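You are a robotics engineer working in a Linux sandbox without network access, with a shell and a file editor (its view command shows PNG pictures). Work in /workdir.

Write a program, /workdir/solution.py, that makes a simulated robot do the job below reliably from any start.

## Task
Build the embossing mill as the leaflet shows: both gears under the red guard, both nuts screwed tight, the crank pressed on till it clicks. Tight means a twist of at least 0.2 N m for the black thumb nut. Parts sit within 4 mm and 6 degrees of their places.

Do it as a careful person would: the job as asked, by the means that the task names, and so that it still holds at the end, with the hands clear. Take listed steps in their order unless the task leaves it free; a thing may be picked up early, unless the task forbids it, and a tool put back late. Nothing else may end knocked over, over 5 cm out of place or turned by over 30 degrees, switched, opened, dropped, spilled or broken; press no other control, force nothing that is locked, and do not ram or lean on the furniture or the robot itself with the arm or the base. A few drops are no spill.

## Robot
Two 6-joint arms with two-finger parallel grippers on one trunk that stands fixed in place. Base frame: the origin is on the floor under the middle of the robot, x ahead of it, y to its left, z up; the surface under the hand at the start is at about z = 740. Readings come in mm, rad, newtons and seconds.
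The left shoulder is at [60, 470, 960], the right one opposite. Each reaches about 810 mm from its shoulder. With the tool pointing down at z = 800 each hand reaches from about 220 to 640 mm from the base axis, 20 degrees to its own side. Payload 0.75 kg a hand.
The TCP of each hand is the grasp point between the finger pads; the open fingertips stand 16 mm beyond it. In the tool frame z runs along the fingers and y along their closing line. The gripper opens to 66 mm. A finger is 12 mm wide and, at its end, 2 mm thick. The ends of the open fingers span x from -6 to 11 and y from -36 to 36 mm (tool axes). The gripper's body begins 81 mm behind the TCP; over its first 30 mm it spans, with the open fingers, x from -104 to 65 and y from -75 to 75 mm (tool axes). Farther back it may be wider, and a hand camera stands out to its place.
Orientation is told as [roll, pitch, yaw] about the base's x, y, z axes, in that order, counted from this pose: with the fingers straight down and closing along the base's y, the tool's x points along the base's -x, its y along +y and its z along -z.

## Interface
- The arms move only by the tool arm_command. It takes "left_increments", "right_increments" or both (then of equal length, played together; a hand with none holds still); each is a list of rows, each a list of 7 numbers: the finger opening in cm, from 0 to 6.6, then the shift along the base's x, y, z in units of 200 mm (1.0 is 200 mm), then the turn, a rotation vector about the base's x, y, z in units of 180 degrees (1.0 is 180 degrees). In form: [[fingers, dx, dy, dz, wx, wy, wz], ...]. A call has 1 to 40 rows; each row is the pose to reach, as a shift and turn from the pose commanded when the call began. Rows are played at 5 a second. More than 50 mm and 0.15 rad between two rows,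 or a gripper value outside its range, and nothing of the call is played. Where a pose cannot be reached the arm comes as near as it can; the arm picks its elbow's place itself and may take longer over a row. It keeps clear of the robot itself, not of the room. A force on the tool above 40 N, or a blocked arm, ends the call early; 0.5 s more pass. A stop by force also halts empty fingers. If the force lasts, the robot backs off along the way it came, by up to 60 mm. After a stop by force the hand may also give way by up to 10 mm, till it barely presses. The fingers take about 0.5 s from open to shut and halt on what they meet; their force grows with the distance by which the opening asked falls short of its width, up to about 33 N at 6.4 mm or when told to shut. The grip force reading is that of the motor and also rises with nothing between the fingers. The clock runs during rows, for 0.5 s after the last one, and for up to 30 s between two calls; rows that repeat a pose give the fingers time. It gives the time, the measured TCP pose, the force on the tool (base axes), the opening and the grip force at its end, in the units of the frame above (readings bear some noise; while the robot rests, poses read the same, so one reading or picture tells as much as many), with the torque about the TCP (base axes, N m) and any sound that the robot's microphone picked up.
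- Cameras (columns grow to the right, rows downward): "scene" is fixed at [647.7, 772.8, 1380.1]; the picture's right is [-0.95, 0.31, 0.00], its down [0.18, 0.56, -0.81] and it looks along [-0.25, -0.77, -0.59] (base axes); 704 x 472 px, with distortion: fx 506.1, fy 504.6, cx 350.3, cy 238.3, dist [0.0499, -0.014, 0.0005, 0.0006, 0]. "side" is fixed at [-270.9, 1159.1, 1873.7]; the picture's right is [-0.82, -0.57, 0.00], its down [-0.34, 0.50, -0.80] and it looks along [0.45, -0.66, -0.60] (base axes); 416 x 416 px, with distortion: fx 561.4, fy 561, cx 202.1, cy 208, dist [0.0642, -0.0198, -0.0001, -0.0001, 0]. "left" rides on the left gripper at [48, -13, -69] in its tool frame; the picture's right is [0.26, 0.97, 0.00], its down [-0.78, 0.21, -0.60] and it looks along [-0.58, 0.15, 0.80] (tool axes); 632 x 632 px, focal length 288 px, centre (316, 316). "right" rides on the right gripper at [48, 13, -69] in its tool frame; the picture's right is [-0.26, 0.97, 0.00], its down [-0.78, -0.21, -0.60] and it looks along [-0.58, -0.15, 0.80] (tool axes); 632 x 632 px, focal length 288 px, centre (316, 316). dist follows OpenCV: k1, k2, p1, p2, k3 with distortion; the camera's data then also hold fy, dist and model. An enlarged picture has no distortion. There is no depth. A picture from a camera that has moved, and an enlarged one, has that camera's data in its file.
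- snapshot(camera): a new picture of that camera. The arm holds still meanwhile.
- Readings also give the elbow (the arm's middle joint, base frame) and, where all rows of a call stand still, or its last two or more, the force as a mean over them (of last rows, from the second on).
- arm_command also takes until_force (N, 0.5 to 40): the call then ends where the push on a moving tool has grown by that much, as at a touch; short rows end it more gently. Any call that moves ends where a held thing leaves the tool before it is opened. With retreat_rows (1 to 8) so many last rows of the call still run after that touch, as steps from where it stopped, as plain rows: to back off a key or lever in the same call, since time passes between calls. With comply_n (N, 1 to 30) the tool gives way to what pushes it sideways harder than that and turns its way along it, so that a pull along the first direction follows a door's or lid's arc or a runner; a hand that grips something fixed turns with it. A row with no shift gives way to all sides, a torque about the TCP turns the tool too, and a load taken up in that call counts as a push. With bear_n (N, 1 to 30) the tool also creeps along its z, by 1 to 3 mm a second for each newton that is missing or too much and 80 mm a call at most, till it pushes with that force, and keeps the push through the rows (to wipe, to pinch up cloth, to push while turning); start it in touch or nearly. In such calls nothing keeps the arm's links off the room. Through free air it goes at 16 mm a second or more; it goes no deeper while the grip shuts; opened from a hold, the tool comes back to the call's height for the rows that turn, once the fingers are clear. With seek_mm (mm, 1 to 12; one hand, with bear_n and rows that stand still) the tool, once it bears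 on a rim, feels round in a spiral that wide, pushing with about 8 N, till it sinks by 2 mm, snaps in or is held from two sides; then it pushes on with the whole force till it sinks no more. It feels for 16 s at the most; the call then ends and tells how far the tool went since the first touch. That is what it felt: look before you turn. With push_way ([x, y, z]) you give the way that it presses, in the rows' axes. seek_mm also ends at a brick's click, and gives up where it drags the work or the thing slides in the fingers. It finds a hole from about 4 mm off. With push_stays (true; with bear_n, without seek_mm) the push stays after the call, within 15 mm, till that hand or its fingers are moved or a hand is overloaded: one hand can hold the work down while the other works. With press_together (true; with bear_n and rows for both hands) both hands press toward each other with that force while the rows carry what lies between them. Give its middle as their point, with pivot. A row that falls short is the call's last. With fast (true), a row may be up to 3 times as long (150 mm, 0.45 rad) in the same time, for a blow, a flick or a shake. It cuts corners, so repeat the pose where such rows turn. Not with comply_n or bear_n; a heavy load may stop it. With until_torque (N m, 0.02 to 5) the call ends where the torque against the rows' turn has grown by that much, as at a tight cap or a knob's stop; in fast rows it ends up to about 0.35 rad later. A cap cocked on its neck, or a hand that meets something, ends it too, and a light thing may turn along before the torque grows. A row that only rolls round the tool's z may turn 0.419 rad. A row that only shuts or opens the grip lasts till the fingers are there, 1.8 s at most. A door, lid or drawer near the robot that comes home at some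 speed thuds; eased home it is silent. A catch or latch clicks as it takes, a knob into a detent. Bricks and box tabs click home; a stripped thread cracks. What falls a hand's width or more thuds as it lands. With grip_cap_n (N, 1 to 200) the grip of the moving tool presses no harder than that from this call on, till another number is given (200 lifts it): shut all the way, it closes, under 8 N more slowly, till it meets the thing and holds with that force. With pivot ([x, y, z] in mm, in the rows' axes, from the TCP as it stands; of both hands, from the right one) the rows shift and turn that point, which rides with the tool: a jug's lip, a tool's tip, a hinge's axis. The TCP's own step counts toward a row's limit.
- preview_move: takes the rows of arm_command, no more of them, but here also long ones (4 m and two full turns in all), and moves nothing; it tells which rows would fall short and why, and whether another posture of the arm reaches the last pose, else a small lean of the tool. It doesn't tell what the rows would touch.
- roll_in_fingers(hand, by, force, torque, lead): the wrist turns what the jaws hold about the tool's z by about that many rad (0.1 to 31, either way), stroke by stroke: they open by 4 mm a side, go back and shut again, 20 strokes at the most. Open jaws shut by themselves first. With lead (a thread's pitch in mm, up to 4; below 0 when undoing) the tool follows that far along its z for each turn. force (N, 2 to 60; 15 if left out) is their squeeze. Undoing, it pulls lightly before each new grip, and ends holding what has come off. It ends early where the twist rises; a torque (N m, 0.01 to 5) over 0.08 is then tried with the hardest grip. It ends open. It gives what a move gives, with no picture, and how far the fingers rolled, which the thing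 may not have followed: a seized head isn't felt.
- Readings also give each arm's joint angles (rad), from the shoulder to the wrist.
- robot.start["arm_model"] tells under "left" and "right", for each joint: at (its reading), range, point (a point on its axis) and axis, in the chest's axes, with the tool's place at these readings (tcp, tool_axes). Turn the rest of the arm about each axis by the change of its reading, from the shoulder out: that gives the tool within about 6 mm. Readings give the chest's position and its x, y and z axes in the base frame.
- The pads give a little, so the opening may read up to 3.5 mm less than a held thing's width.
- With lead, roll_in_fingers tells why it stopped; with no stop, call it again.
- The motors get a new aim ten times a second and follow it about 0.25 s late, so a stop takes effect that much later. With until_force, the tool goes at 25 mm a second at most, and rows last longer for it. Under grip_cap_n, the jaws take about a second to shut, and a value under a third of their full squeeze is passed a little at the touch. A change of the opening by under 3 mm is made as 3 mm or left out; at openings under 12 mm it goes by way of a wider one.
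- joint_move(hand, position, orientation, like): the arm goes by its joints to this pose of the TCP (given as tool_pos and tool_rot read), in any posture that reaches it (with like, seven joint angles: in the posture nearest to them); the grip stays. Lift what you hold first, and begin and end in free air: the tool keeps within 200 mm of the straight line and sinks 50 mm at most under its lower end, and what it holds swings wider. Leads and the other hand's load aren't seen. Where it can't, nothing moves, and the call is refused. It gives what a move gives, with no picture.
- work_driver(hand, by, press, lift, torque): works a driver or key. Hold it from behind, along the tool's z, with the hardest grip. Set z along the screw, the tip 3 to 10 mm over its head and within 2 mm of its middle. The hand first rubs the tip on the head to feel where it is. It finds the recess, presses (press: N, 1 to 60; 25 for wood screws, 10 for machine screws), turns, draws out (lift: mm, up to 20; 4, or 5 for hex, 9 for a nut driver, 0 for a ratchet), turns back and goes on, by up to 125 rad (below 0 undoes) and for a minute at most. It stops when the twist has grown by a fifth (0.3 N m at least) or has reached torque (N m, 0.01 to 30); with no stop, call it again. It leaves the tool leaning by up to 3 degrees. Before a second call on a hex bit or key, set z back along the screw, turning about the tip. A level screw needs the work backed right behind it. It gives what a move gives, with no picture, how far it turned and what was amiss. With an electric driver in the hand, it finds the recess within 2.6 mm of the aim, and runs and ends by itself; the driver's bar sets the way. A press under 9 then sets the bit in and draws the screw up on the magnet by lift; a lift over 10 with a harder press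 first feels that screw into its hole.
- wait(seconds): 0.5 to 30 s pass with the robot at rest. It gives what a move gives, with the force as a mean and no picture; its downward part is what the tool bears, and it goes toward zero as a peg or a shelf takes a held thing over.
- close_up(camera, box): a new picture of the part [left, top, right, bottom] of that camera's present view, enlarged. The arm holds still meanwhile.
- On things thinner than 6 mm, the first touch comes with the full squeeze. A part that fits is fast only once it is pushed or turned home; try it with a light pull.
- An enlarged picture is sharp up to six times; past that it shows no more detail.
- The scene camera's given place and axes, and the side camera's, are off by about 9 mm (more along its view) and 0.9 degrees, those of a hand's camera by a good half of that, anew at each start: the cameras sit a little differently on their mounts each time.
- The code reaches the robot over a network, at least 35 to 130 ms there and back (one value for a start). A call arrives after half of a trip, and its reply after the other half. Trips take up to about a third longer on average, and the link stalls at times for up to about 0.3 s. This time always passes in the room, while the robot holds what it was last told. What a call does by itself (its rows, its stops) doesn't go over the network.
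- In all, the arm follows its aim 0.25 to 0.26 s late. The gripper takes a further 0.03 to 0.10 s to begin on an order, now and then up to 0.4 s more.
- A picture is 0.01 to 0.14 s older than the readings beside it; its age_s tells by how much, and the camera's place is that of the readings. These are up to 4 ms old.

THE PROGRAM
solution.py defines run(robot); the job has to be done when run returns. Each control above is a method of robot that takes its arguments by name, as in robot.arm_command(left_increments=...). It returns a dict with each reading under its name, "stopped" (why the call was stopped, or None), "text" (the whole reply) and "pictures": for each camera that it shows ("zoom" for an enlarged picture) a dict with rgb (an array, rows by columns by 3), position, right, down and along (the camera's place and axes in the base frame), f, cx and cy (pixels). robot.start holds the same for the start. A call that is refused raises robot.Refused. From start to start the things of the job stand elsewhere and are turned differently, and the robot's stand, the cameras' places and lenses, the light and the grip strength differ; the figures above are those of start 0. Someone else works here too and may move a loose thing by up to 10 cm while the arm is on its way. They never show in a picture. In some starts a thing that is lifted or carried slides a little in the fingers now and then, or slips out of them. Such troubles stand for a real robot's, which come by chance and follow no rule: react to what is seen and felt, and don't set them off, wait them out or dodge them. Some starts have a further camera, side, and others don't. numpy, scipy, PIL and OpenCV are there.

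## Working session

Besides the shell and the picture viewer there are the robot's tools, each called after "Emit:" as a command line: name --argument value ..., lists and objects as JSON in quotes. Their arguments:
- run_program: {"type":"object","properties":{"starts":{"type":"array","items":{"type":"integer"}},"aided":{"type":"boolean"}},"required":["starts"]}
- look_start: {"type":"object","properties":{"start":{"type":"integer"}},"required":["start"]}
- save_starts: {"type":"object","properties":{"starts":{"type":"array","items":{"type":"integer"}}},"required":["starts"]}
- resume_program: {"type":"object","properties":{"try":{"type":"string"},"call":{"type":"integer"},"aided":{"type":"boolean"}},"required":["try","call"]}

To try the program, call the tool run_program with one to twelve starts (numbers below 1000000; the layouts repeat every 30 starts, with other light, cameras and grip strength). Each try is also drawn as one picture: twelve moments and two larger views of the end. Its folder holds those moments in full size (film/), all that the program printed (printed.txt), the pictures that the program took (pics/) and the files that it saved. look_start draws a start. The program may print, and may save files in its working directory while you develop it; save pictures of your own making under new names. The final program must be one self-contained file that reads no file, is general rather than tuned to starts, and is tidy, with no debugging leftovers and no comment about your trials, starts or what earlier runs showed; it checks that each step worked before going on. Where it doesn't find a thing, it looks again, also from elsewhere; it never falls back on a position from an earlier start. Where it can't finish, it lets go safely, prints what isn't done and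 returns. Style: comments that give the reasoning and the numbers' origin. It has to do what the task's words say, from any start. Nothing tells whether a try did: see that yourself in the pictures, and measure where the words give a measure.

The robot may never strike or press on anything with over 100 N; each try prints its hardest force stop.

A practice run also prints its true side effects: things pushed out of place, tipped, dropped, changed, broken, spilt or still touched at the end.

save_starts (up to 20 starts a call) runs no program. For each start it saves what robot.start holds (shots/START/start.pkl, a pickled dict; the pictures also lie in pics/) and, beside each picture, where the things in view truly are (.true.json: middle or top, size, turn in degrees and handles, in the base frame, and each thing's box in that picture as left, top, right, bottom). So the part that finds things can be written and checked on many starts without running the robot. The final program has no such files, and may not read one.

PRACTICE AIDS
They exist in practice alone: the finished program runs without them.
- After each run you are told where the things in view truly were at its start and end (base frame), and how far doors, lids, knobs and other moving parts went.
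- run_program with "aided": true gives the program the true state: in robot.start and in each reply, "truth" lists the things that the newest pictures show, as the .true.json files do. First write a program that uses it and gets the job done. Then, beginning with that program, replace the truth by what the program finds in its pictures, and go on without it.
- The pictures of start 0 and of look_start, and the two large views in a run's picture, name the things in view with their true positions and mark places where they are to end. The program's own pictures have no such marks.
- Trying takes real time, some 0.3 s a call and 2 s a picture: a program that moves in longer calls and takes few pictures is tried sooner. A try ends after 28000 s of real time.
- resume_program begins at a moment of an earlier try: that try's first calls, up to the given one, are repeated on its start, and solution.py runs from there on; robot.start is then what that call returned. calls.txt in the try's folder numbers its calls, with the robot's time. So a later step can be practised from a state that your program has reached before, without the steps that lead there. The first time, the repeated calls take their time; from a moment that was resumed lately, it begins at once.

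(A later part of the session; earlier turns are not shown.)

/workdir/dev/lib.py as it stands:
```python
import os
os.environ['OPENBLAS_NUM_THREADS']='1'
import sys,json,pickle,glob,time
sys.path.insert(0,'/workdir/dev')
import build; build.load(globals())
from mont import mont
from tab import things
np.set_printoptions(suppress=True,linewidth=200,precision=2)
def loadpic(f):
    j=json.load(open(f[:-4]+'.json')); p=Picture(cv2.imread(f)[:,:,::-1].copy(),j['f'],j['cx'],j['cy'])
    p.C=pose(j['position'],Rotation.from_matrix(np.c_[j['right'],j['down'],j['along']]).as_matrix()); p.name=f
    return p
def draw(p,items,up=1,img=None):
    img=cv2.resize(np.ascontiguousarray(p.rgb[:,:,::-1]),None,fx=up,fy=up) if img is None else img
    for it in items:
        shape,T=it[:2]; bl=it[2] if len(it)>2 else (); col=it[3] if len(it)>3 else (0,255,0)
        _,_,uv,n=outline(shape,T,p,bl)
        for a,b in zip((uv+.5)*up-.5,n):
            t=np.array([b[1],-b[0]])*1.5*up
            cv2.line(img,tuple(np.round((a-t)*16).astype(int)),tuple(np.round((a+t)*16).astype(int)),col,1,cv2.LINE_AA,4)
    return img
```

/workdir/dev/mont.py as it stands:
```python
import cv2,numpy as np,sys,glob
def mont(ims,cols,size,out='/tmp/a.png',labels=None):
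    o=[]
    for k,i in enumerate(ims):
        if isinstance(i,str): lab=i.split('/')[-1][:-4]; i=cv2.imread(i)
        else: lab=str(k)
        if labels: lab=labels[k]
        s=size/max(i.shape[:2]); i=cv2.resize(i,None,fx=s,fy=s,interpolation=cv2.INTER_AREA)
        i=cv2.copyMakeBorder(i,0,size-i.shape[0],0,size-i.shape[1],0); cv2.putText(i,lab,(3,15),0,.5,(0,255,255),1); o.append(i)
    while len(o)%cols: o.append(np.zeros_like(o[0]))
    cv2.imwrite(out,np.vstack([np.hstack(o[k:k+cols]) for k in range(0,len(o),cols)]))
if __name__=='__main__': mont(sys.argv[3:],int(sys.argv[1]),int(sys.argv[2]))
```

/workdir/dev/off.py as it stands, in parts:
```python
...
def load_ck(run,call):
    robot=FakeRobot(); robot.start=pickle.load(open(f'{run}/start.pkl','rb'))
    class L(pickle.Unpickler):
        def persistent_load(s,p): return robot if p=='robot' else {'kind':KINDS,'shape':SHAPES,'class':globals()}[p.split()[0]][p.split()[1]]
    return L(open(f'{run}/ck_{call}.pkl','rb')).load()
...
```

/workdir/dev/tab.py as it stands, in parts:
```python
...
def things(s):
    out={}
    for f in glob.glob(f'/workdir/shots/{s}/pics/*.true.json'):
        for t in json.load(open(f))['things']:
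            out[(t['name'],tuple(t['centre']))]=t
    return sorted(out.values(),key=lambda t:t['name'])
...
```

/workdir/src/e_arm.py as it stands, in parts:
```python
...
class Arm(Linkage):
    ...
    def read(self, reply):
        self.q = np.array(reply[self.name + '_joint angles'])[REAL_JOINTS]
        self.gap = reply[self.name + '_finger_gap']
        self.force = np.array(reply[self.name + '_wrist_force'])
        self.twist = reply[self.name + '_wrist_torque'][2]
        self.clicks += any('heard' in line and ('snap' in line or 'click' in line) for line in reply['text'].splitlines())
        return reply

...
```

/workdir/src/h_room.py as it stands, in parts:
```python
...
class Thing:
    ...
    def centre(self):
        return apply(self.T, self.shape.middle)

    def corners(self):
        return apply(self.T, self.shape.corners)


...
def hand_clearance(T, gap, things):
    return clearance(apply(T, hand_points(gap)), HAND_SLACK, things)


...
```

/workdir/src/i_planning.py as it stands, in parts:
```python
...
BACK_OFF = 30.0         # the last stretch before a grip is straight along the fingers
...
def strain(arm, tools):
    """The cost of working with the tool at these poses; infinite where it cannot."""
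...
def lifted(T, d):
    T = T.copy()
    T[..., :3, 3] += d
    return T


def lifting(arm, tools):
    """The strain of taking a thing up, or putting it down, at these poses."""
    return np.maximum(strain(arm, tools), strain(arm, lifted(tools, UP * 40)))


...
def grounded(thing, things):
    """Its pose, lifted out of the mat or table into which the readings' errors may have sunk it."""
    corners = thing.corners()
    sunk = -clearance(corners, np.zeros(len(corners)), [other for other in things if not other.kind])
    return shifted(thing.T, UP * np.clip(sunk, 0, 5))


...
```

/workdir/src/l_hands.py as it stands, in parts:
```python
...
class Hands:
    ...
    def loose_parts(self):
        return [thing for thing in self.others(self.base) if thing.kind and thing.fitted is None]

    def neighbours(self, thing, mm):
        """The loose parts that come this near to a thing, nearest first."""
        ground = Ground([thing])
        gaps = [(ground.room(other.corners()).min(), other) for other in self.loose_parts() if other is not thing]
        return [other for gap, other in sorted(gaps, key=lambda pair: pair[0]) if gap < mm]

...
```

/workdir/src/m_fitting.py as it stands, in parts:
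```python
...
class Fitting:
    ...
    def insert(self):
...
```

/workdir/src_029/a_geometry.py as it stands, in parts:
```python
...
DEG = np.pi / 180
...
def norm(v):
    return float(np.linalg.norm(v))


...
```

```bash
cd /workdir; cat src/g_kinds.py src/j_topview.py src/k_survey.py
```

```text
# ----------------------------------------------------------------------------------------
# How each kind of part can be gripped, how it can lie, and where it belongs.
# ----------------------------------------------------------------------------------------

X, Y = np.eye(3)[:2]
FINGER_SKIN = {side: shape.skin for side, shape in FINGERS.items()}
PALM_SKIN = PALM.skin[np.unique(np.floor(PALM.skin / 11), axis=0, return_index=True)[1]]
# The room that each point of the hand is to keep: none at the tips, 6 mm from the palm on.
HAND_SLACK = (0.06 * (TIP_Z - np.vstack([FINGER_SKIN[1], FINGER_SKIN[-1], PALM_SKIN])[:, 2]) - 1).clip(0, 6)


def hand_points(gap):
    return np.vstack([FINGER_SKIN[1] + Y * gap / 2, FINGER_SKIN[-1] - Y * gap / 2, PALM_SKIN])


def pinches(line, point, width, depth, cost=0.0, low=False, tip_x=TIP_X, sides=32):
    """Grips that close along `line` on `point`, the tips `depth` beyond it, from every side.

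    On a `low` part, slanting grips go less deep, for a corner of the tips then hangs lower.
    """
    first = unit(np.cross(line, Y if abs(line[1]) < 1e-6 else X if abs(line[0]) < 1e-6 else UP))
    grips = []
    for k in range(sides):
        along = rot_exp(line * 2 * np.pi * k / sides) @ first
        tips = point + along * (depth - 5 * low * abs(np.sin(4 * np.pi * k / sides)))
        for y in (line, -line):
            R = np.c_[np.cross(y, along), y, along]
            grips.append((pose(tips - R @ (tip_x, 0, TIP_Z), R), width, cost))
    return grips


def across(axis, point, width, depth, lean, count):
    """Grips across a round body, leaning along its axis by `lean` degrees at the most."""
    lines = [rot_exp(axis * np.pi * k / count) @ Y for k in range(count)]
    return [grip for line in lines for grip in pinches(line, point, width, depth)
            if abs(grip[0][:3, 2] @ axis) <= np.sin(lean * DEG)]


def spins(axis, count):
    return [rot_exp(axis * 2 * np.pi * k / count) for k in range(count)]


def leaning(axis, side, degrees):
    """The way down in the frame of a part that has toppled about `axis`."""
    return rot_exp(axis * side * degrees * DEG) @ -UP


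class Kind:
    """grips: tool poses in the part's frame; turns: those that leave it looking the same;
    rests: the ways down in which it can lie; stands: those in which it can be put down."""

    def __init__(self, name, weight, grips, turns, rests, stands):
        self.name, self.shape, self.weight = name, SHAPES[name], weight
        self.turns, self.rests, self.stands = turns, rests, stands
        self.leans = (0, 18, 36) if self.shape.radius < 30 else (0, 12)
        # The scores of a fit that is believable, and of one that can be trusted by itself.
        # Shiny round parts show their edges less well than the others.
        self.least, self.clear = (0.35, 0.43) if name in ('steel', 'brass', 'crank') else (0.42, 0.55)
        grips = [(G, width, cost) for G, width, cost in grips
                 if self.shape.distance(apply(G, hand_points(width + 4))).min() > 0.8]
        self.grips = np.array([G for G, _, _ in grips])
        self.widths = np.array([width for _, width, _ in grips])
        self.costs = np.array([cost for _, _, cost in grips])

    def apart(self, A, B):
        """How far any corner moves from one pose to the other, turns that don't show left out."""
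        corners = apply(A, self.shape.corners)
        return min(np.linalg.norm(apply(B @ pose(R=R), self.shape.corners) - corners, axis=1).max() for R in self.turns)

    def angle(self, A, B):
        """The turn from one pose to the other; for a round part, that of its axis."""
        R = A[:3, :3].T @ B[:3, :3]
        if len(self.turns) > 4:
            axis = unit(rot_log(self.turns[1]))
            return np.arccos(np.clip(axis @ R @ axis, -1, 1))
        return min(norm(rot_log(R @ turn)) for turn in self.turns)

    def resting(self, down, heading=0.0, at=(0, 0, 0)):
        """Its pose when it lies on a level face at `at`, with the middle over that point."""
        other = X if abs(down[0]) < 0.7 else Y
        x = unit(other - down * (other @ down))
        R = rot_z(heading) @ np.array([x, np.cross(x, down), -down])
        offset = -R @ self.shape.middle
        offset[2] = (self.shape.corners @ down).max()
        return pose(offset + at, R)


def bearing(name, weight, heights, turns, rests):
    """Held by the flanges' faces for fitting; in other ways only to be fetched or turned over."""
    grips = [g for z in heights for g in pinches(X, UP * z, 20.8, 1.0, low=name == 'bronze')]
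    grips += [g for z in heights[:1] for g in pinches(Y, UP * z, 30.0, 5.0, 0.5, low=True)]
    grips += [g for y in (-10, 10) for g in pinches(UP, Y * y, 2 * SHAPES[name].high[2], 3.0, 0.8, low=True)]
    return Kind(name, weight, grips, turns, rests, rests)


def roller(name, weight, balance):
    return Kind(name, weight, across(X, X * balance, 30.0, 7.0, 35, 12), spins(X, 24), [-UP], [])


def guard():
    grips = [g for z, cost in ((88, 0.0), (78, 0.3)) for g in pinches(Y, np.array([-2.0, 0, z]), 50.0, 3.0, cost)]
    grips += pinches(Y, np.array([0.0, 0, 52]), 50.0, 3.0, 0.3)
    grips += [g for y in (-19, 19) for z in (60, 80) for g in pinches(X, np.array([0.0, y, z]), 18.8, 3.0, 0.5)]
    return Kind('guard', 0.4, grips, [np.eye(3)], [-UP, -X, X, Y, UP], [-UP, -X, X])


def feed_table():
    grips = [g for y, cost in ((0, 0.0), (-10, 0.1), (10, 0.1), (-16, 0.3), (16, 0.3))
             for g in pinches(X, np.array([0, y, 56.4]), 58.0, 4.5, cost)]
    grips += [g for x in (0, -12, 12) for g in pinches(Y, np.array([x, 0, 56.4]), 44.0, 4.5, 0.1)]
    grips += pinches(Y, UP * 35, 13.5, 3.0, 0.2) + pinches(X, UP * 35, 23.3, 3.0, 0.2)
    grips += [g for x, y in ((-21, 0), (21, 0), (0, -15), (0, 15), (-21, -14), (21, -14), (-21, 14), (21, 14))
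              for g in pinches(UP, np.array([x, y, 56.4]), 7.2, 3.0, 0.4)]
    # Toppled, it lies on an edge of its top and the end of its stem.
    lying = [leaning(axis, side, degrees) for side in (1, -1) for axis, degrees in ((X, 73.9), (Y, 71.8))]
    return Kind('table', 1.0, grips, spins(UP, 2), [-UP, *lying[:2], UP], [-UP, *lying])


def nut():
    """Its axis is kept on the tool's, so that the wrist can turn it."""
    grips = [g for k in range(6) for g in pinches(rot_z(k * np.pi / 6) @ Y, UP * 0, 25.6, 2.5, low=True)]
    return Kind('nut', 0.2, grips, spins(UP, 12), [-UP, UP, X], [-UP, X])


KINDS = {kind.name: kind for kind in (
    Kind('base', 0.0, [g for x in (-POST_X, POST_X) for g in pinches(Y, np.array([x, 0, 42]), 47.8, 0.0)]
         + [g for x in (-POST_X, POST_X) for y in (-15, 15) for g in pinches(X, np.array([x, y, 30]), 13.4, 0.0, 0.3)],
         [np.eye(3)], [-UP], []),
    bearing('bronze', 0.5, (-3.0,), spins(UP, 2), [-UP, X, Y, UP]),
    bearing('spacer', 0.2, (5.5, -5.5), spins(UP, 2) + [rot_x(np.pi), rot_y(np.pi)], [-UP, X, Y]),
    bearing('white', 0.1, (2.0,), spins(UP, 2), [-UP, X, Y, UP]),
    roller('steel', 4.0, -6.0),
    roller('brass', 4.0, -4.0),
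    Kind('plate', 1.0, [g for x in (0, -15, 15, -28, 28) for depth in (4.0, 2.0)
                        for g in pinches(Y, X * x, 50.0, depth, (x / 30) ** 2 + 0.2 * (4 - depth), low=depth < 4)],
         spins(UP, 2), [-UP], [-UP]),
    nut(), guard(), feed_table(),
    Kind('crank', 0.6, across(X, X * 7.0, 20.0, 6.0, 35, 12), spins(X, 24), [Y, -Y], [Y, -Y]),
)}


class Seat:
    """A part's place in the mill. It goes in against `way`, and can first touch `rise` out,
    where it has to be lined up within `play`.

    It is let go `early` where the fingers would otherwise meet the roller below. A part with a
    `foot` (half its size along x and y) stands in a socket, and is brought in from outside.
    A part that has to be made fast can sit anywhere within its `run` along that way.
    """

    def __init__(self, kind, position, rise, play=1.0, way=UP, early=0.0, foot=None, run=(0, 0)):
        self.kind, self.T = KINDS[kind], pose(position)
        self.rise, self.play, self.way, self.early, self.foot, self.run = rise, play, way, early, foot, run
        self.outward = unit(np.multiply(position, (1, 1, 0))) * (foot is not None)
        self.outset = way * (rise + 25) + 30 * self.outward
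        self.sides = [np.cross(UP, self.outward) * s for s in (1, -1)]
        self.thing, self.done = None, False

    def leaning(self, side, share=1.0, inward=0.0, height=0.0):
        """The move from the seat that leans the part onto an outer corner of its foot, by this
        `share` of the full lean, with that corner so far within and above the socket's own."""
        foot = np.r_[self.foot, 0]
        corner = self.T[:3, 3] + foot * (self.outward + side)
        # Beyond 13 degrees the foot would be wider than the socket.
        turn = sum(np.cross(UP, way) * min(2 / abs(foot @ way), 13 * DEG) * part
                   for way, part in ((self.outward, share), (side, share ** 2)))
        return pose(corner + UP * (self.rise + height) - inward * (self.outward + side), rot_exp(turn)) @ pose(-corner)


def leaflet():
    """The leaflet's steps 2 to 11. The heights are the slot's floor plus the bearings below."""
    ends = (POST_X, -POST_X)
    steel, brass = SLOT_FLOOR + 14, SLOT_FLOOR + 45
    plate = POST_TOP + 8
    return ([Seat('bronze', (x, 0, steel - 7), POST_TOP - SLOT_FLOOR) for x in ends]
            + [Seat('steel', (0, 0, steel), POST_TOP - steel + 6)]
            + [Seat('spacer', (x, 0, steel + 15.5), POST_TOP - steel) for x in ends]
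            + [Seat('brass', (0, 0, brass), POST_TOP - brass + 6)]
            + [Seat('white', (x, 0, brass + 9), POST_TOP - brass, early=7.0) for x in ends]
            + [Seat('plate', (0, 0, POST_TOP + 4), STUD_TOP - POST_TOP)]
            + [Seat('nut', (x, np.sign(x) * STUD_Y, plate + 7), STUD_TOP - plate, 0.7, run=(0, 8)) for x in ends]
            + [Seat('guard', (-66.35, 0, SOCKET_FLOOR), DECK_Z - SOCKET_FLOOR, foot=(9.4, 25.0))]
            + [Seat('table', (0, y, SOCKET_FLOOR), DECK_Z - SOCKET_FLOOR, foot=(11.6, 6.75))
               for y in (49.95, -49.95)]
            + [Seat('crank', (61, 0, brass), 12.0, 0.6, way=X, run=(-8, 4))])
# ----------------------------------------------------------------------------------------
# The table from above: a whole picture, laid flat on it, tells by colour where things stand.
# Colours are taken in logarithms and against the wood's own, which cancels light and camera.
# ----------------------------------------------------------------------------------------

WORK_AREA = (GROUND_POINTS[..., 0] > 205) & (GROUND_POINTS[..., 0] < BACK_X) & (abs(GROUND_POINTS[..., 1] + 30) < 560)


def morph(mask, operation, mm):
    size = int(mm / CELL) | 1
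    return cv2.morphologyEx(mask.astype(np.uint8), operation, cv2.getStructuringElement(cv2.MORPH_ELLIPSE, (size, size))) > 0


def patches(mask, least_area):
    """The connected parts of a mask that have at least so many square mm."""
    count, labels, stats, _ = cv2.connectedComponentsWithStats(mask.astype(np.uint8))
    return [labels == k for k in range(1, count) if stats[k, cv2.CC_STAT_AREA] * CELL ** 2 >= least_area]


def slab(patch, top, lean=0.0):
    """The smallest box round a patch, from the table up to `top`, leaning away from the robot."""
    points = GROUND_POINTS[patch][:, :2].astype(np.float32)
    middle, size, degrees = cv2.minAreaRect(points)
    foot = np.insert(cv2.boxPoints(((0, 0), np.add(size, CELL), degrees)), 2, 0, 1)
    shape = Shape([Solid(foot, foot + (top - TABLE_Z) * np.array([lean, 0, 1]))], (), 20.0)
    return Thing(shape, pose((*middle, TABLE_Z)))


class TopView:
    """`seen` marks the cells that the picture shows well, `masks` those of each colour."""

    def __init__(self, view):
        camera = view.camera()
        self.eye = camera[:3, 3]
        P = apply(inv(camera), GROUND_POINTS)
        uv = view.project(P)
        seen = WORK_AREA & view.holds(uv, 2) & (P[..., 2] > 0) & (unit(self.eye - GROUND_POINTS)[..., 2] > np.cos(55 * DEG))
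        for shape, place, _ in view.fingers():
            back = inv(place)
            seen[seen] = ~shape.hides(apply(back, P[seen]), back[:3, 3], 2.0)
        image = cv2.GaussianBlur(view.rgb.astype(np.float32), (0, 0), 0.6)
        log = np.log(cv2.remap(image, uv.astype(np.float32), None, cv2.INTER_LINEAR) + 4)
        warmth = log[..., 0] - log[..., 2]
        log -= np.median(log[seen & (warmth > np.percentile(warmth[seen], 80) - 0.12)], 0)
        bright, red, blue = log[..., 1], log[..., 0] - log[..., 1], log[..., 2] - log[..., 1]

        def around(values):
            return cv2.medianBlur((values * seen * 60 + 128).clip(0, 255).astype(np.uint8), 35) / 60 - 128 / 60

        # Measured (red, blue): wood (0, 0), mat (-0.25, 0.39), black, white and steel (-0.18, 0.34),
        # bronze (0.1, -0.35), brass (0, -0.2), the guard (0.85, 0.2), green paint (-0.53, 0.3).
        neutral = (blue > 0.2) & (red > -0.36) & (red < 0)
        grey = neutral & ((red > -0.205) | (bright < around(bright) - 0.33) | (bright > 0.17))
        # On a mat, glinting bronze is no yellower than wood, but it is smaller than the wooden holder.
        warm = seen & (blue < around(blue) - 0.3)
        for patch in patches(warm, 900):
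            warm &= ~patch
        masks = {'red': red > 0.42, 'green': red < -0.35, 'gold': ((blue < -0.14) | warm) & (red < 0.42), 'grey': grey,
                 'dark': grey & (bright < -0.1), 'light': grey & (bright > 0.12), 'mat': neutral & ~grey,
                 'wood': (abs(red) < 0.1) & (abs(blue) < 0.14)}
        self.seen = seen
        self.masks = {colour: morph(morph(mask & seen, cv2.MORPH_CLOSE, 6), cv2.MORPH_OPEN, 6) for colour, mask in masks.items()}
        self.bare = (self.masks['wood'] | self.masks['mat']) & ~self.masks['gold']
        # The leaflet is the one light patch beyond the parts that is wider than any of them.
        sheet = morph(self.masks['grey'] & (GROUND_POINTS[..., 0] > 640), cv2.MORPH_CLOSE, 30)
        sheet = cv2.morphologyEx(sheet.astype(np.uint8), cv2.MORPH_OPEN, np.ones((5, int(100 / CELL) | 1)))
        self.leaflet = ground_mask(GROUND_POINTS[patch] for patch in patches(sheet, 2500))

    def flatten(self, P):
        """Where points above the table show on it."""
        return self.eye + (P - self.eye) * (MAT_Z - self.eye[2]) / np.minimum(P[..., 2:] - self.eye[2], -20)

    def cover(self, things):
        """The cells that these things hide."""
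        return ground_mask(self.flatten(apply(thing.T, solid.corners)) for thing in things for solid in thing.shape.solids)

    def base_middle(self, others):
        """The base is the largest green patch. None if there is none."""
        green = self.masks['green'] & ~self.leaflet & ~self.cover(others)
        share = cv2.GaussianBlur(green.astype(np.float32), (0, 0), 50 / CELL)
        cell = np.unravel_index(share.argmax(), share.shape)
        if share[cell] < 0.32:      # the top plate, with a quarter of the base's area, gives 0.28
            return None
        return GROUND_POINTS[cell] + (self.eye - GROUND_POINTS[cell]) * 20 / (self.eye[2] - MAT_Z)
# ----------------------------------------------------------------------------------------
# Finding the parts. Each patch of a fitting colour is enlarged and searched for the part's
# edges, and each pose found is tried on the pictures from the other lookouts.
# ----------------------------------------------------------------------------------------

# In the order of search: what may hide others, or is unmistakable, comes first.
COLOURS = {'guard': 'red', 'plate': 'green', 'brass': 'gold', 'steel': 'grey', 'table': 'grey', 'crank': 'grey',
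           'white': 'light', 'spacer': 'dark', 'nut': 'dark', 'bronze': 'gold'}


class Spot:
    """A patch in a top view, the kinds that it has yet to be searched for, and an enlarged picture."""

    def __init__(self, top, points, kinds, view):
        self.top, self.points, self.kinds, self.view = top, points, kinds, view
        self.untried = list(kinds)


class Finding(Thing):
    def __init__(self, kind, T, cov, odds):
        super().__init__(kind.shape, T, kind, cov)
        self.odds, self.evidence, self.scores = odds, 0.0, []

    def sure(self):
        return sum(score > self.kind.clear + 0.08 for score in self.scores) >= 2


class Survey:
    def __init__(self, known, wanted):
        """`wanted` gives for each name how many such parts are missing from `known`."""
        self.known, self.wanted = [thing for thing in known if thing.kind], wanted
        self.tops, self.spots, self.findings = [], [], []
        self.visited = []           # where puzzle() has sent the camera
        self.leaflet = [thing for thing in known if not thing.kind and thing.shape.high[2] > 100]

    def open_kinds(self):
        names = [finding.kind.name for finding in self.result(sure=True)]
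        return [KINDS[name] for name in COLOURS if names.count(name) < self.wanted.get(name, 0)]

    def explained(self, spot, things):
        return at_cells(morph(spot.top.cover(things + self.leaflet), cv2.MORPH_DILATE, 8), spot.points).mean() > 0.55

    def add(self, view):
        """Takes a whole picture in, and enlarges what is new in it."""
        top, wanted, zooms = TopView(view), self.open_kinds(), []
        self.tops.append(top)
        self.find_leaflet()
        solid = self.known + self.result(sure=True)
        for colour in dict.fromkeys(COLOURS[kind.name] for kind in wanted):
            # A part may also have fallen on the base.
            cover = top.cover(self.leaflet + [thing for thing in solid if colour == 'green' or thing.kind.name != 'base'])
            for patch in patches(top.masks[colour] & ~morph(cover | top.leaflet, cv2.MORPH_DILATE, 10), 110):
                points = GROUND_POINTS[patch]
                length = max(cv2.minAreaRect(points[:, :2].astype(np.float32))[1])
                kinds = [kind for kind in wanted if COLOURS[kind.name] == colour and 0.65 < length / kind.shape.radius < 4.5]
                if kinds:
                    rim = circle(max(max(kind.shape.radius for kind in kinds) * 1.3, length / 2) + 10, sides=8)
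                    rim = points.mean(0) + np.insert(rim, 2, 0, 1)
                    fitting = [zoom for zoom in zooms if zoom.shows(rim) == 1]
                    zooms += [] if fitting else [close_view(view.arm, rim, 5)]
                    self.spots.append(Spot(top, points, kinds, (fitting or zooms)[-1]))
        sure = self.result(sure=True)
        for finding in self.findings:
            if not any(overlap(finding, other) for other in sure):
                self.test(finding, top)

    def test(self, finding, top):
        """Refines a pose by a lookout's best picture of it, and adds up what speaks for it."""
        def shown(view):
            return view.shows(finding.corners()) * (1 + 1e-5 * view.f)

        view = max((spot.view for spot in self.spots if spot.top is top), key=shown, default=None)
        cells = top.cover([finding]) & top.seen
        if view is None or shown(view) < 0.6 or cells.sum() < 20:
            return
        solid = self.known + [other for other in self.result(sure=True) if not overlap(finding, other)]
        # From one lookout to the next, the arm's calibration is off by about 1.5 mm.
        fit = refine(finding.shape, finding.T, finding.cov + spread(1.5, 0.5), view.camera(), view,
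                     screens(view, finding, solid), reach_mm=3.0)
        colour = top.masks[COLOURS[finding.kind.name]][cells].mean()
        if fit.score > max(finding.kind.least, 0.42) and colour > 0.2 and fit.count * finding.shape.step > 3 * finding.shape.radius:
            finding.T, finding.cov = fit.T, fit.cov
            finding.evidence += finding.odds * evidence(finding.shape, fit) * (1 - top.bare[cells].mean()) ** 2
            finding.scores.append(fit.score)

    def examine(self, spot, kind):
        at = spot.points.mean(0) - 4 * UP
        deck = at + (spot.top.eye - at) * (TABLE_Z + DECK_Z - at[2]) / (spot.top.eye[2] - at[2])
        if at_cells(ground_mask(thing.corners() for thing in self.known if thing.kind.name == 'base'), deck):
            at = deck
        blockers = screens(spot.view, Thing(kind.shape, pose(at - kind.shape.middle)), self.known + self.result(sure=True))
        reach = max(8 + 0.5 * kind.shape.radius, np.ptp(spot.points, axis=0).max() / 2 - kind.shape.radius / 2)
        for odds, T, cov in find(kind, spot.view, at, reach, blockers):
            finding = Finding(kind, gear_first(T, spot.view) if kind.name in ('steel', 'brass') else T, cov, odds)
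            for top in sorted(self.tops, key=lambda top: top is not spot.top):
                self.test(finding, top)
            if max(finding.scores, default=0) > kind.clear:
                self.findings.append(finding)

    def identify(self):
        """Searches the spots, largest first, till each kind is found in full."""
        for kind in self.open_kinds():
            for spot in sorted((spot for spot in self.spots if kind in spot.untried), key=lambda spot: -len(spot.points)):
                if kind in self.open_kinds() and not self.explained(spot, self.result(sure=True)):
                    spot.untried.remove(kind)
                    self.examine(spot, kind)
                    for other in self.spots:
                        other.view.forget()

    def result(self, sure=False):
        """The best findings, no two in one place and no more of a kind than are missing."""
        chosen = []
        for finding in sorted(self.findings, key=lambda finding: -finding.evidence):
            if (sum(other.kind is finding.kind for other in chosen) < self.wanted[finding.kind.name]
                    and not any(overlap(finding, other) for other in chosen + self.known)):
                chosen.append(finding)
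        return [finding for finding in chosen if finding.sure() or not sure]

    def puzzle(self):
        """The point that most deserves a closer look, or None."""
        found, wanted = self.result(), self.open_kinds()
        spots = [spot for spot in self.spots if set(spot.kinds) & set(wanted) and not self.explained(spot, found)]
        points = ([finding.centre() for finding in found if not finding.sure()]
                  + [spot.points.mean(0) for spot in sorted(spots, key=lambda spot: -len(spot.points))])
        for point in points:
            if all(norm(point - other) > 50 for other in self.visited):
                self.visited.append(point)
                return tuple(point)
        return None

    def votes(self, colour, things=()):
        return sum(1.0 * (top.masks[colour] & ~top.cover(things) & ~top.leaflet) for top in self.tops)

    def find_leaflet(self):
        """It is a card that leans back by 32 degrees; only its foot shows where it truly is."""
        sheet = sum(1.0 * top.leaflet for top in self.tops) > self.votes('wood')
        if sheet.any():
            foot = sheet & (GROUND_POINTS[..., 0] < np.percentile(GROUND_POINTS[sheet][:, 0], 2) + 25)
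            self.leaflet = [slab(foot, TABLE_Z + 260, np.tan(30 * DEG))]

    def fixtures(self, things):
        """Boxes round the mats, the wooden holder and the leaflet."""
        mat, wood = self.votes('mat', things), self.votes('wood', things)
        mats = [slab(patch, MAT_Z) for patch in patches(morph(mat > wood, cv2.MORPH_OPEN, 14), 9000)]
        inside = morph(ground_mask(thing.corners() for thing in mats), cv2.MORPH_ERODE, 10)
        holders = [slab(patch, HOLDER_Z) for patch in patches(morph(inside & (wood > mat), cv2.MORPH_OPEN, 14), 1500)]
        return mats + holders + self.leaflet


def overlap(a, b):
    """Whether two things would take up the same room."""
    small, large = sorted((a, b), key=lambda thing: thing.shape.radius)
    if norm(a.centre() - b.centre()) > a.shape.radius + b.shape.radius:
        return False
    return (large.shape.distance(apply(inv(large.T) @ small.T, small.shape.skin)) < 1.5).mean() > 0.2
```

```bash
cd /workdir; cat dev/pl2.py; cat dev/tab.py; grep -n -B12 -A3 "FIT out of reach" runs/030_start92/log.txt | cut -c1-200; grep -n -B12 -A3 "FIT out of reach" runs/030_start102/log.txt | cut -c1-200
```

```text
# completeness of the planner: kinds x rests x headings at far places
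from lib import *
def note(*a,**k): pass
class Rb: pass
r=Rb(); r.start=pickle.load(open('/workdir/shots/0/start.pkl','rb')); arms=[Arm(r,h) for h in('left','right')]
print({k:len(v.grips) for k,v in KINDS.items()})
base=Thing(SHAPES['base'],pose((305,20,740),rot_z(-np.pi/2)),KINDS['base'])
mat=Thing(Shape([box((360,780),(130,500),(0,8))],(),50.),pose((0,0,740)))
seats={s.kind.name:s for s in leaflet()}
mode=sys.argv[1]; names=sys.argv[3:] or list(seats)
for name in names:
    k=KINDS[name]
    for ri,down in enumerate(k.rests):
        out=[]
        for D in map(int,sys.argv[2].split(',')):
            at=np.r_[np.array([60,470])+D*np.array([np.cos(-.3),np.sin(-.3)]),748+6*(name in('steel','brass','plate'))]
            row=''; t0=time.time()
            for h in np.arange(12)*np.pi/12+.05:
                t=Thing(k.shape,k.resting(down,h,at),k)
                if mode=='pick': c=pick_costs(arms[0],t,[base,mat]).min()
                else:
                    st=plan(arms,t,seats[name],base.T,[base,mat,t]); c=st.cost if st else np.inf
                row+='.' if c==np.inf else '0123456789abcdefghijk'[min(int(c),20)]
            out.append(f'{D}:{row}')
        print(name,down.round(1),*out,f'{(time.time()-t0)/12:.1f}s',flush=True)
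import resource; print(resource.getrusage(resource.RUSAGE_SELF).ru_maxrss//1024,'MB')
import json,glob,pickle,collections
def things(s):
    out={}
    for f in glob.glob(f'/workdir/shots/{s}/pics/*.true.json'):
        for t in json.load(open(f))['things']:
            out[(t['name'],tuple(t['centre']))]=t
    return sorted(out.values(),key=lambda t:t['name'])
if __name__=='__main__':
    by=collections.defaultdict(list)
    keys=set()
    for s in range(30):
        for t in things(s):
            by[t['name']].append((s,t)); keys|=set(t)
    print(keys)
    for n,l in by.items():
        print(n,l[0][1]['size'],len(l))
        print('  '+' | '.join(f"{s}:{int(t['centre'][0])},{int(t['centre'][1])},{int(t['centre'][2])} y{int(t['yaw'])}"+(f" t{t['tilt']}" if t['tilt'] else '') for s,t in l))
    for s in range(30):
        d=pickle.load(open(f'/workdir/shots/{s}/start.pkl','rb'))
        print(s,d['left_tool_pos'],d['left_tool_rot'],d['right_tool_pos'],d['right_tool_rot'],d['chest position'],list(d['pictures']))
475-515 held 0.56 0 [-0.1 -0.0  0.1] [-0.0 -0.1 -0.7] 24.2 #215
476-515 local 0.64 147 [ 0.7  0.1 -0.1] #216
477-515   HOVER [-2.2  0.8  0.0] over entry 2.89 left 11.39 [0.0 0.1 0.6] [ 3.4 -7.0  0.6] 
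478-517 held 0.59 0 [0.8 0.0 0.1] [-0.1  2.1 -0.4] 24.3 #217
479-517 local 0.67 133 [0.7 0.1 0.2] #218
480-517   HOVER [-0.6  0.2  0.0] over entry 2.82 left 11.32 [-0.4 -2.0  0.1] [-6.4 10.6 -4.8] 
481-519 held 0.63 0 [-0.1  0.0  0.1] [ 0.1  0.0 -0.4] 24.3 #219
482-519 local 0.67 136 [ 0.8 -0.1 -0.1] #220
483-519   DOWN [0.1 2.1 0.0] over entry 4.27 left 12.77 [ 0.5 -0.9  0.8] [-8.8 20.0 -2.3] 
484-521 held 0.64 0 [ 1.0 -0.1 -0.2] [ 0.2  2.7 -0.4] 24.3 #221
485-521 local 0.69 118 [0.8 0.0 0.3] #222
486-521   HOVER [ 0.4 -0.4  0.0] over entry 1.59 left 10.09 [-0.1 -2.8  0.3] [-3.5  7.7 -4.0] 
487:521 FIT out of reach 
488-521 SETBACK out of reach  @fill>fit>back_out>go>move>follow
489-523 travel [-1.7 -1.1 -0.0] [ -2.5   6.0 -11.6  -1.2  11.0   0.2]  
490-524 held 0.63 0 [-0.3 -0.0  0.2] [-0.0 -0.3 -0.2] 24.3 #223
604-616 held 0.66 0 [-0.0  0.0  0.1] [-0.1 -0.0  0.3] 24.6 #273
605-616 local 0.63 187 [0.7 0.3 0.1] #274
606-616   HOVER [0.8 0.9 0.0] over entry 8.63 left 17.13 [-0.0 -0.4 -0.6] [-1.7  3.1  0.8] 
607-618 held 0.63 0 [ 0.0  0.0 -0.0] [-0.1  0.0  0.2] 24.6 #275
608-618 local 0.65 183 [ 0.9 -0.0  1.0] #276
609-618   DOWN [-0.2  1.4  0.0] over entry 1.15 left 9.65 [ 0.4 -0.6 -0.0] [-7.5 14.5 -2.1] 
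610-620 held 0.64 0 [-0.0 -0.0  0.0] [0.1 0.0 0.2] 24.6 #277
611-620 local 0.67 181 [ 0.5  0.5 -0.2] #278
612-620   HOVER [1.3 1.3 0.0] over entry 7.94 left 16.44 [ 0.4 -0.3 -0.1] [ 2.1 -5.6  1.5] 
613-622 held 0.63 0 [ 0.1  0.0 -0.1] [0.0 0.8 0.2] 24.6 #279
614-622 local 0.67 185 [0.8 0.2 0.2] #280
615-622   HOVER [ 0.2 -0.5  0.0] over entry -2.34 left 6.16 [-0.2 -0.7 -0.1] [-2.4  4.4 -6.4] 
616:622 FIT out of reach 
617-622 SETBACK out of reach  @fill>fit>back_out>go>move>follow
618-624 travel [ 1.9 -0.1  2.1] [-0.1  6.3 -0.5  1.4  5.7  0.5]  
619-625 held 0.62 0 [ 0.2 -0.0  0.2] [ 0.2  2.2 -0.3] 24.4 #281
```

```bash
cd /workdir; cat > /tmp/t.py <<'E'
exec(open('/workdir/dev/off.py').read())
np.set_printoptions(suppress=True,linewidth=250,precision=1,floatmode='fixed')
for run,call,name in (('runs/030_start93',628,'guard'),('runs/030_start94',620,'guard'),('runs/030_start112',205,'bronze')):
    job=load_ck(run,call)
    for t in job.things:
        if not t.kind: print('  fix',t.corners()[:4,:2].ravel(),t.corners()[:,2].max())
    for p in job.loose_parts():
        if p.kind.name!=name: continue
        print(run,p.kind.name,p.centre(),'R',p.T[:3,:3].T.ravel()*10, [(o.kind.name,o.centre()) for o in job.neighbours(p,50)])
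        for arm in job.arms:
            others=job.others(p); tools=grounded(p,others)@p.kind.grips
            s0=strain(arm,tools); s1=lifting(arm,tools); s2=strain(arm,lifted(tools,-BACK_OFF*tools[:,:3,2]))
            ok=np.isfinite(s1+s2)
            print('  ',arm.name,'dist',norm(p.centre()[:2]-arm.shoulder[:2]),np.isfinite(s0).sum(),np.isfinite(s1).sum(),ok.sum(),[(round(s1[g],1),p.kind.widths[g],round(hand_clearance(tools[g],p.kind.widths[g]+7,others),1),round(hand_clearance(tools[g],p.kind.widths[g]+7,[o for o in others if o.kind]),1),round(np.arccos(-tools[g,2,2])/DEG)) for g in np.flatnonzero(ok)][:8])
E
python3 /tmp/t.py
```

```text
  fix [ 372.9 -426.3  631.7 -460.2  665.8 -199.7  407.0 -165.9] 748.0
  fix [418.4 394.2 431.3 132.5 691.5 145.4 678.6 407.1] 748.0
  fix [624.3 386.7 631.1 237.5 684.3 239.9 677.5 389.1] 762.0
  fix [675.0 229.0 691.0 229.0 691.0 389.0 675.0 389.0] 1000.0
runs/030_start93 guard [667.9  81.3 746.1] R [  0.0   0.0 -10.0  10.0   0.9   0.0   0.9 -10.0  -0.0] []
   left dist 721.5099383093412 0 0 0 []
   right dist 820.6563840012351 0 0 0 []
  fix [405.0 401.0 405.0 141.0 665.0 141.0 665.0 401.0] 748.0
  fix [ 419.0 -157.0  419.0 -417.0  679.0 -417.0  679.0 -157.0] 748.0
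  fix [609.0 239.0 655.0 239.0 655.0 385.0 609.0 385.0] 762.0
  fix [ 701.0  133.0  701.0 -291.0  733.0 -291.0  733.0  133.0] 1000.0
runs/030_start94 guard [683.7 221.3 752.1] R [-1.5  0.7 -9.9 -9.0  4.0  1.7  4.1  9.1  0.0] [('table', array([724.1, 291.3, 756.5])), ('table', array([575.2, 240.3, 775.3]))]
   left dist 671.4434617072345 0 0 0 []
   right dist 931.0792888018734 0 0 0 []
  fix [ 375.7 -415.9  628.9 -471.1  684.5 -215.9  431.4 -160.7] 748.0
  fix [407.0 401.0 407.0 141.0 665.0 141.0 665.0 401.0] 748.0
  fix [611.0 383.0 611.0 235.0 657.0 235.0 657.0 383.0] 762.0
  fix [ 711.0 -287.0  739.0 -287.0  739.0  139.0  711.0  139.0] 1000.0
runs/030_start112 bronze [671.6 199.7 754.6] R [ 0.8 10.0 -0.4 -8.8  0.9  4.6  4.6  0.0  8.9] [('table', array([581.4, 194.3, 773.8]))]
   left dist 668.6920238398267 5 5 5 [(np.float64(1.2), np.float64(20.8), -9.0, -9.0, 51), (np.float64(0.6), np.float64(20.8), -9.7, -9.7, 40), (np.float64(0.7), np.float64(20.8), -7.5, -7.5, 40), (np.float64(0.8), np.float64(20.8), -5.7, -5.7, 29), (np.float64(0.7), np.float64(20.8), -6.4, -6.4, 29)]
   right dist 906.9385967354375 0 0 0 []
```

```bash
cd /workdir; cat > /tmp/t.py <<'E'
import sys; sys.path.insert(0,'/workdir/dev')
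from tab import things
import numpy as np
for s in range(30):
    out=[]
    for t in things(s):
        c=np.array(t['centre']); d=min(np.hypot(c[0]-60,c[1]-y) for y in (470,-470))
        if d>600 and not any(k in t['name'] for k in ('leaflet','base','box','shelf','mat')): out.append(f"{t['name'][:14]}({c[0]:.0f},{c[1]:.0f},{c[2]:.0f}) D{d:.0f} y{t['yaw']:.0f} t{t['tilt']}")
    print(s,' | '.join(out))
print([ (t['name'],t['size']) for t in things(3)])
E
python3 /tmp/t.py; sed -n 1,102p src/c_models.py | grep -n -A14 "def guard\|def feed\|'guard'" | head -60
```

```text
0 black thumb nu(585,157,755) D611 y-58 t0 | feed table(633,261,778) D610 y-89 t0 | white top bear(636,158,757) D655 y-129 t0
1 gear guard(601,112,797) D649 y16 t0
2 feed table(664,358,755) D614 y97 t73 | gear guard(609,141,797) D640 y-102 t0
3 feed table(679,273,778) D650 y-110 t0 | gear guard(665,80,749) D720 y-143 t90
4 feed table(727,284,760) D692 y11 t71 | gear guard(687,214,754) D677 y155 t90
5 black spacer b(582,90,763) D646 y-161 t0 | bronze bearing(581,157,755) D608 y-62 t0 | feed table(645,173,778) D656 y-91 t0 | gear guard(643,105,797) D688 y126 t0
6 black spacer b(635,116,750) D675 y87 t90 | feed table(719,272,760) D688 y-154 t71 | gear guard(625,197,797) D627 y-27 t0
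7 feed table(725,364,755) D673 y81 t73 | feed table(677,295,778) D641 y173 t0 | gear guard(640,169,797) D653 y-88 t0 | top plate(621,-251,760) D602 y-98 t0
8 
9 black thumb nu(508,64,755) D605 y172 t0 | bronze bearing(610,121,755) D651 y-155 t0 | feed table(680,233,760) D664 y-22 t71 | gear guard(570,106,797) D627 y176 t0
10 black spacer b(564,121,760) D613 y147 t22 | feed table(669,225,778) D656 y-153 t0 | top plate(626,-252,760) D607 y-91 t0
11 feed table(673,375,778) D620 y66 t0 | gear guard(707,235,749) D688 y-109 t90
12 black thumb nu(629,257,755) D608 y-107 t0 | bronze bearing(605,160,755) D627 y-161 t0 | feed table(763,282,755) D728 y-81 t73 | top plate(638,-307,760) D601 y-95 t0
13 feed table(661,276,778) D632 y-88 t0 | gear guard(627,122,754) D665 y68 t90
14 feed table(667,261,778) D642 y-9 t0 | gear guard(605,81,759) D670 y90 t80 | top plate(618,-240,760) D604 y-96 t0
15 black thumb nu(668,353,755) D619 y-98 t0 | feed table(591,155,778) D617 y42 t0 | feed table(632,255,778) D611 y-90 t0
16 black thumb nu(580,126,751) D623 y134 t34 | feed table(669,352,778) D620 y-140 t0 | gear guard(590,155,765) D617 y-103 t90 | top plate(619,-240,760) D604 y-98 t0
17 black spacer b(619,169,763) D635 y-86 t0 | feed table(665,345,778) D618 y80 t0 | feed table(637,257,778) D615 y-89 t0
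18 black thumb nu(680,304,749) D642 y-149 t18 | gear guard(625,170,797) D640 y-90 t0
19 black spacer b(563,26,760) D671 y3 t22 | black thumb nu(678,248,751) D657 y-169 t36 | bronze bearing(566,126,755) D612 y35 t0 | feed table(641,84,778) D698 y56 t0 | feed table(714,176,760) D717 y-168 t71 | white top bear(507,20,750) D634 y-74 t90
20 black spacer b(561,68,763) D642 y96 t0 | bronze bearing(601,26,753) D700 y169 t24 | feed table(591,187,778) D602 y-29 t0
21 feed table(640,195,778) D642 y-100 t0 | gear guard(646,74,797) D707 y-110 t0
22 bronze bearing(675,195,753) D674 y85 t28 | feed table(724,296,755) D686 y-77 t73
23 black thumb nu(628,196,755) D631 y88 t0 | gear guard(733,329,765) D688 y79 t90 | white top bear(695,370,750) D643 y-31 t90
24 black thumb nu(678,159,751) D692 y160 t38 | feed table(632,255,778) D611 y-90 t0 | white top bear(602,168,757) D620 y16 t0
25 black spacer b(613,80,760) D677 y152 t22 | feed table(713,284,760) D679 y-28 t71
26 black spacer b(617,219,763) D611 y130 t0 | bronze bearing(575,127,752) D619 y27 t20
27 feed table(669,382,778) D615 y20 t0 | feed table(661,208,778) D656 y-147 t0 | gear guard(634,140,797) D662 y75 t0
28 black thumb nu(608,128,751) D646 y20 t39 | feed table(672,341,760) D625 y-18 t71 | feed table(670,242,760) D651 y-154 t71
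29 black spacer b(576,104,750) D633 y65 t90 | feed table(708,438,760) D649 y73 t71 | feed table(718,242,778) D696 y-156 t0 | top plate(642,-296,760) D607 y-109 t0
[('black spacer bearing', [21.0, 30.0, 31.0]), ('black spacer bearing', [21.0, 30.0, 31.0]), ('black thumb nut', [26.0, 26.0, 14.0]), ('black thumb nut', [26.0, 26.0, 14.0]), ('bronze bearing', [21.0, 30.0, 14.0]), ('bronze bearing', [21.0, 30.0, 14.0]), ('crank', [68.0, 20.0, 62.0]), ('engraved brass roller', [30.0, 30.0, 140.0]), ('feed table', [58.0, 44.0, 60.0]), ('feed table', [58.0, 44.0, 60.0]), ('gear guard', [19.0, 50.0, 99.0]), ('mill base', [148.0, 144.0, 116.0]), ('plain steel roller', [30.0, 30.0, 122.0]), ('top plate', [108.0, 50.0, 8.0]), ('white top bearing', [21.0, 30.0, 18.0]), ('white top bearing', [21.0, 30.0, 18.0])]
61:    'guard': Shape([box((-9.4, 9.4), (-25, 25), (0, 99))], [box((-6.4, 9.4), (-22.1, 22.1), (0, 96.2))], 2.5),
62-    'table': Shape([box((-29, 29), (-22, 22), (52.8, 60)), box((-11.6, 11.6), (-6.75, 6.75), (0, 52.8))], (), 2.0),
63-    'crank': crank_shape(),
64-}
65-
66-TIP_Z, TIP_X = 16.5, 2.9        # the middle of the fingertips in the tool frame
67-FULL_GAP = 66.0
68-
69-
70-def finger_inside(z):
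71-    """The inner faces part toward the hand, so a flat-sided thing is pinched by the tips."""
72-    return 0.103 * (TIP_Z - z)
73-
74-
75-def finger_shape(side):
```

```bash
cd /workdir; ls runs/030_start93/ runs/030_start93/film | head -50; python3 dev/mont.py 2 700 runs/030_start93/pics/000_scene.png runs/030_start94/pics/000_scene.png runs/030_start112/pics/000_scene.png runs/030_start102/pics/000_scene.png
```

```text
runs/030_start93/:
calls.txt
ck_174.pkl
ck_206.pkl
ck_238.pkl
ck_276.pkl
ck_302.pkl
ck_323.pkl
ck_348.pkl
ck_383.pkl
ck_414.pkl
ck_442.pkl
ck_541.pkl
ck_628.pkl
ck_79.pkl
film
film.png
fit
log.txt
pics
printed.txt
solution.py
start.pkl
views.txt

runs/030_start93/film:
00_0s.png
01_24s.png
02_117s.png
03_176s.png
04_224s.png
05_280s.png
06_391s.png
07_490s.png
08_609s.png
09_751s.png
10_1038s.png
11_1178s.png
```

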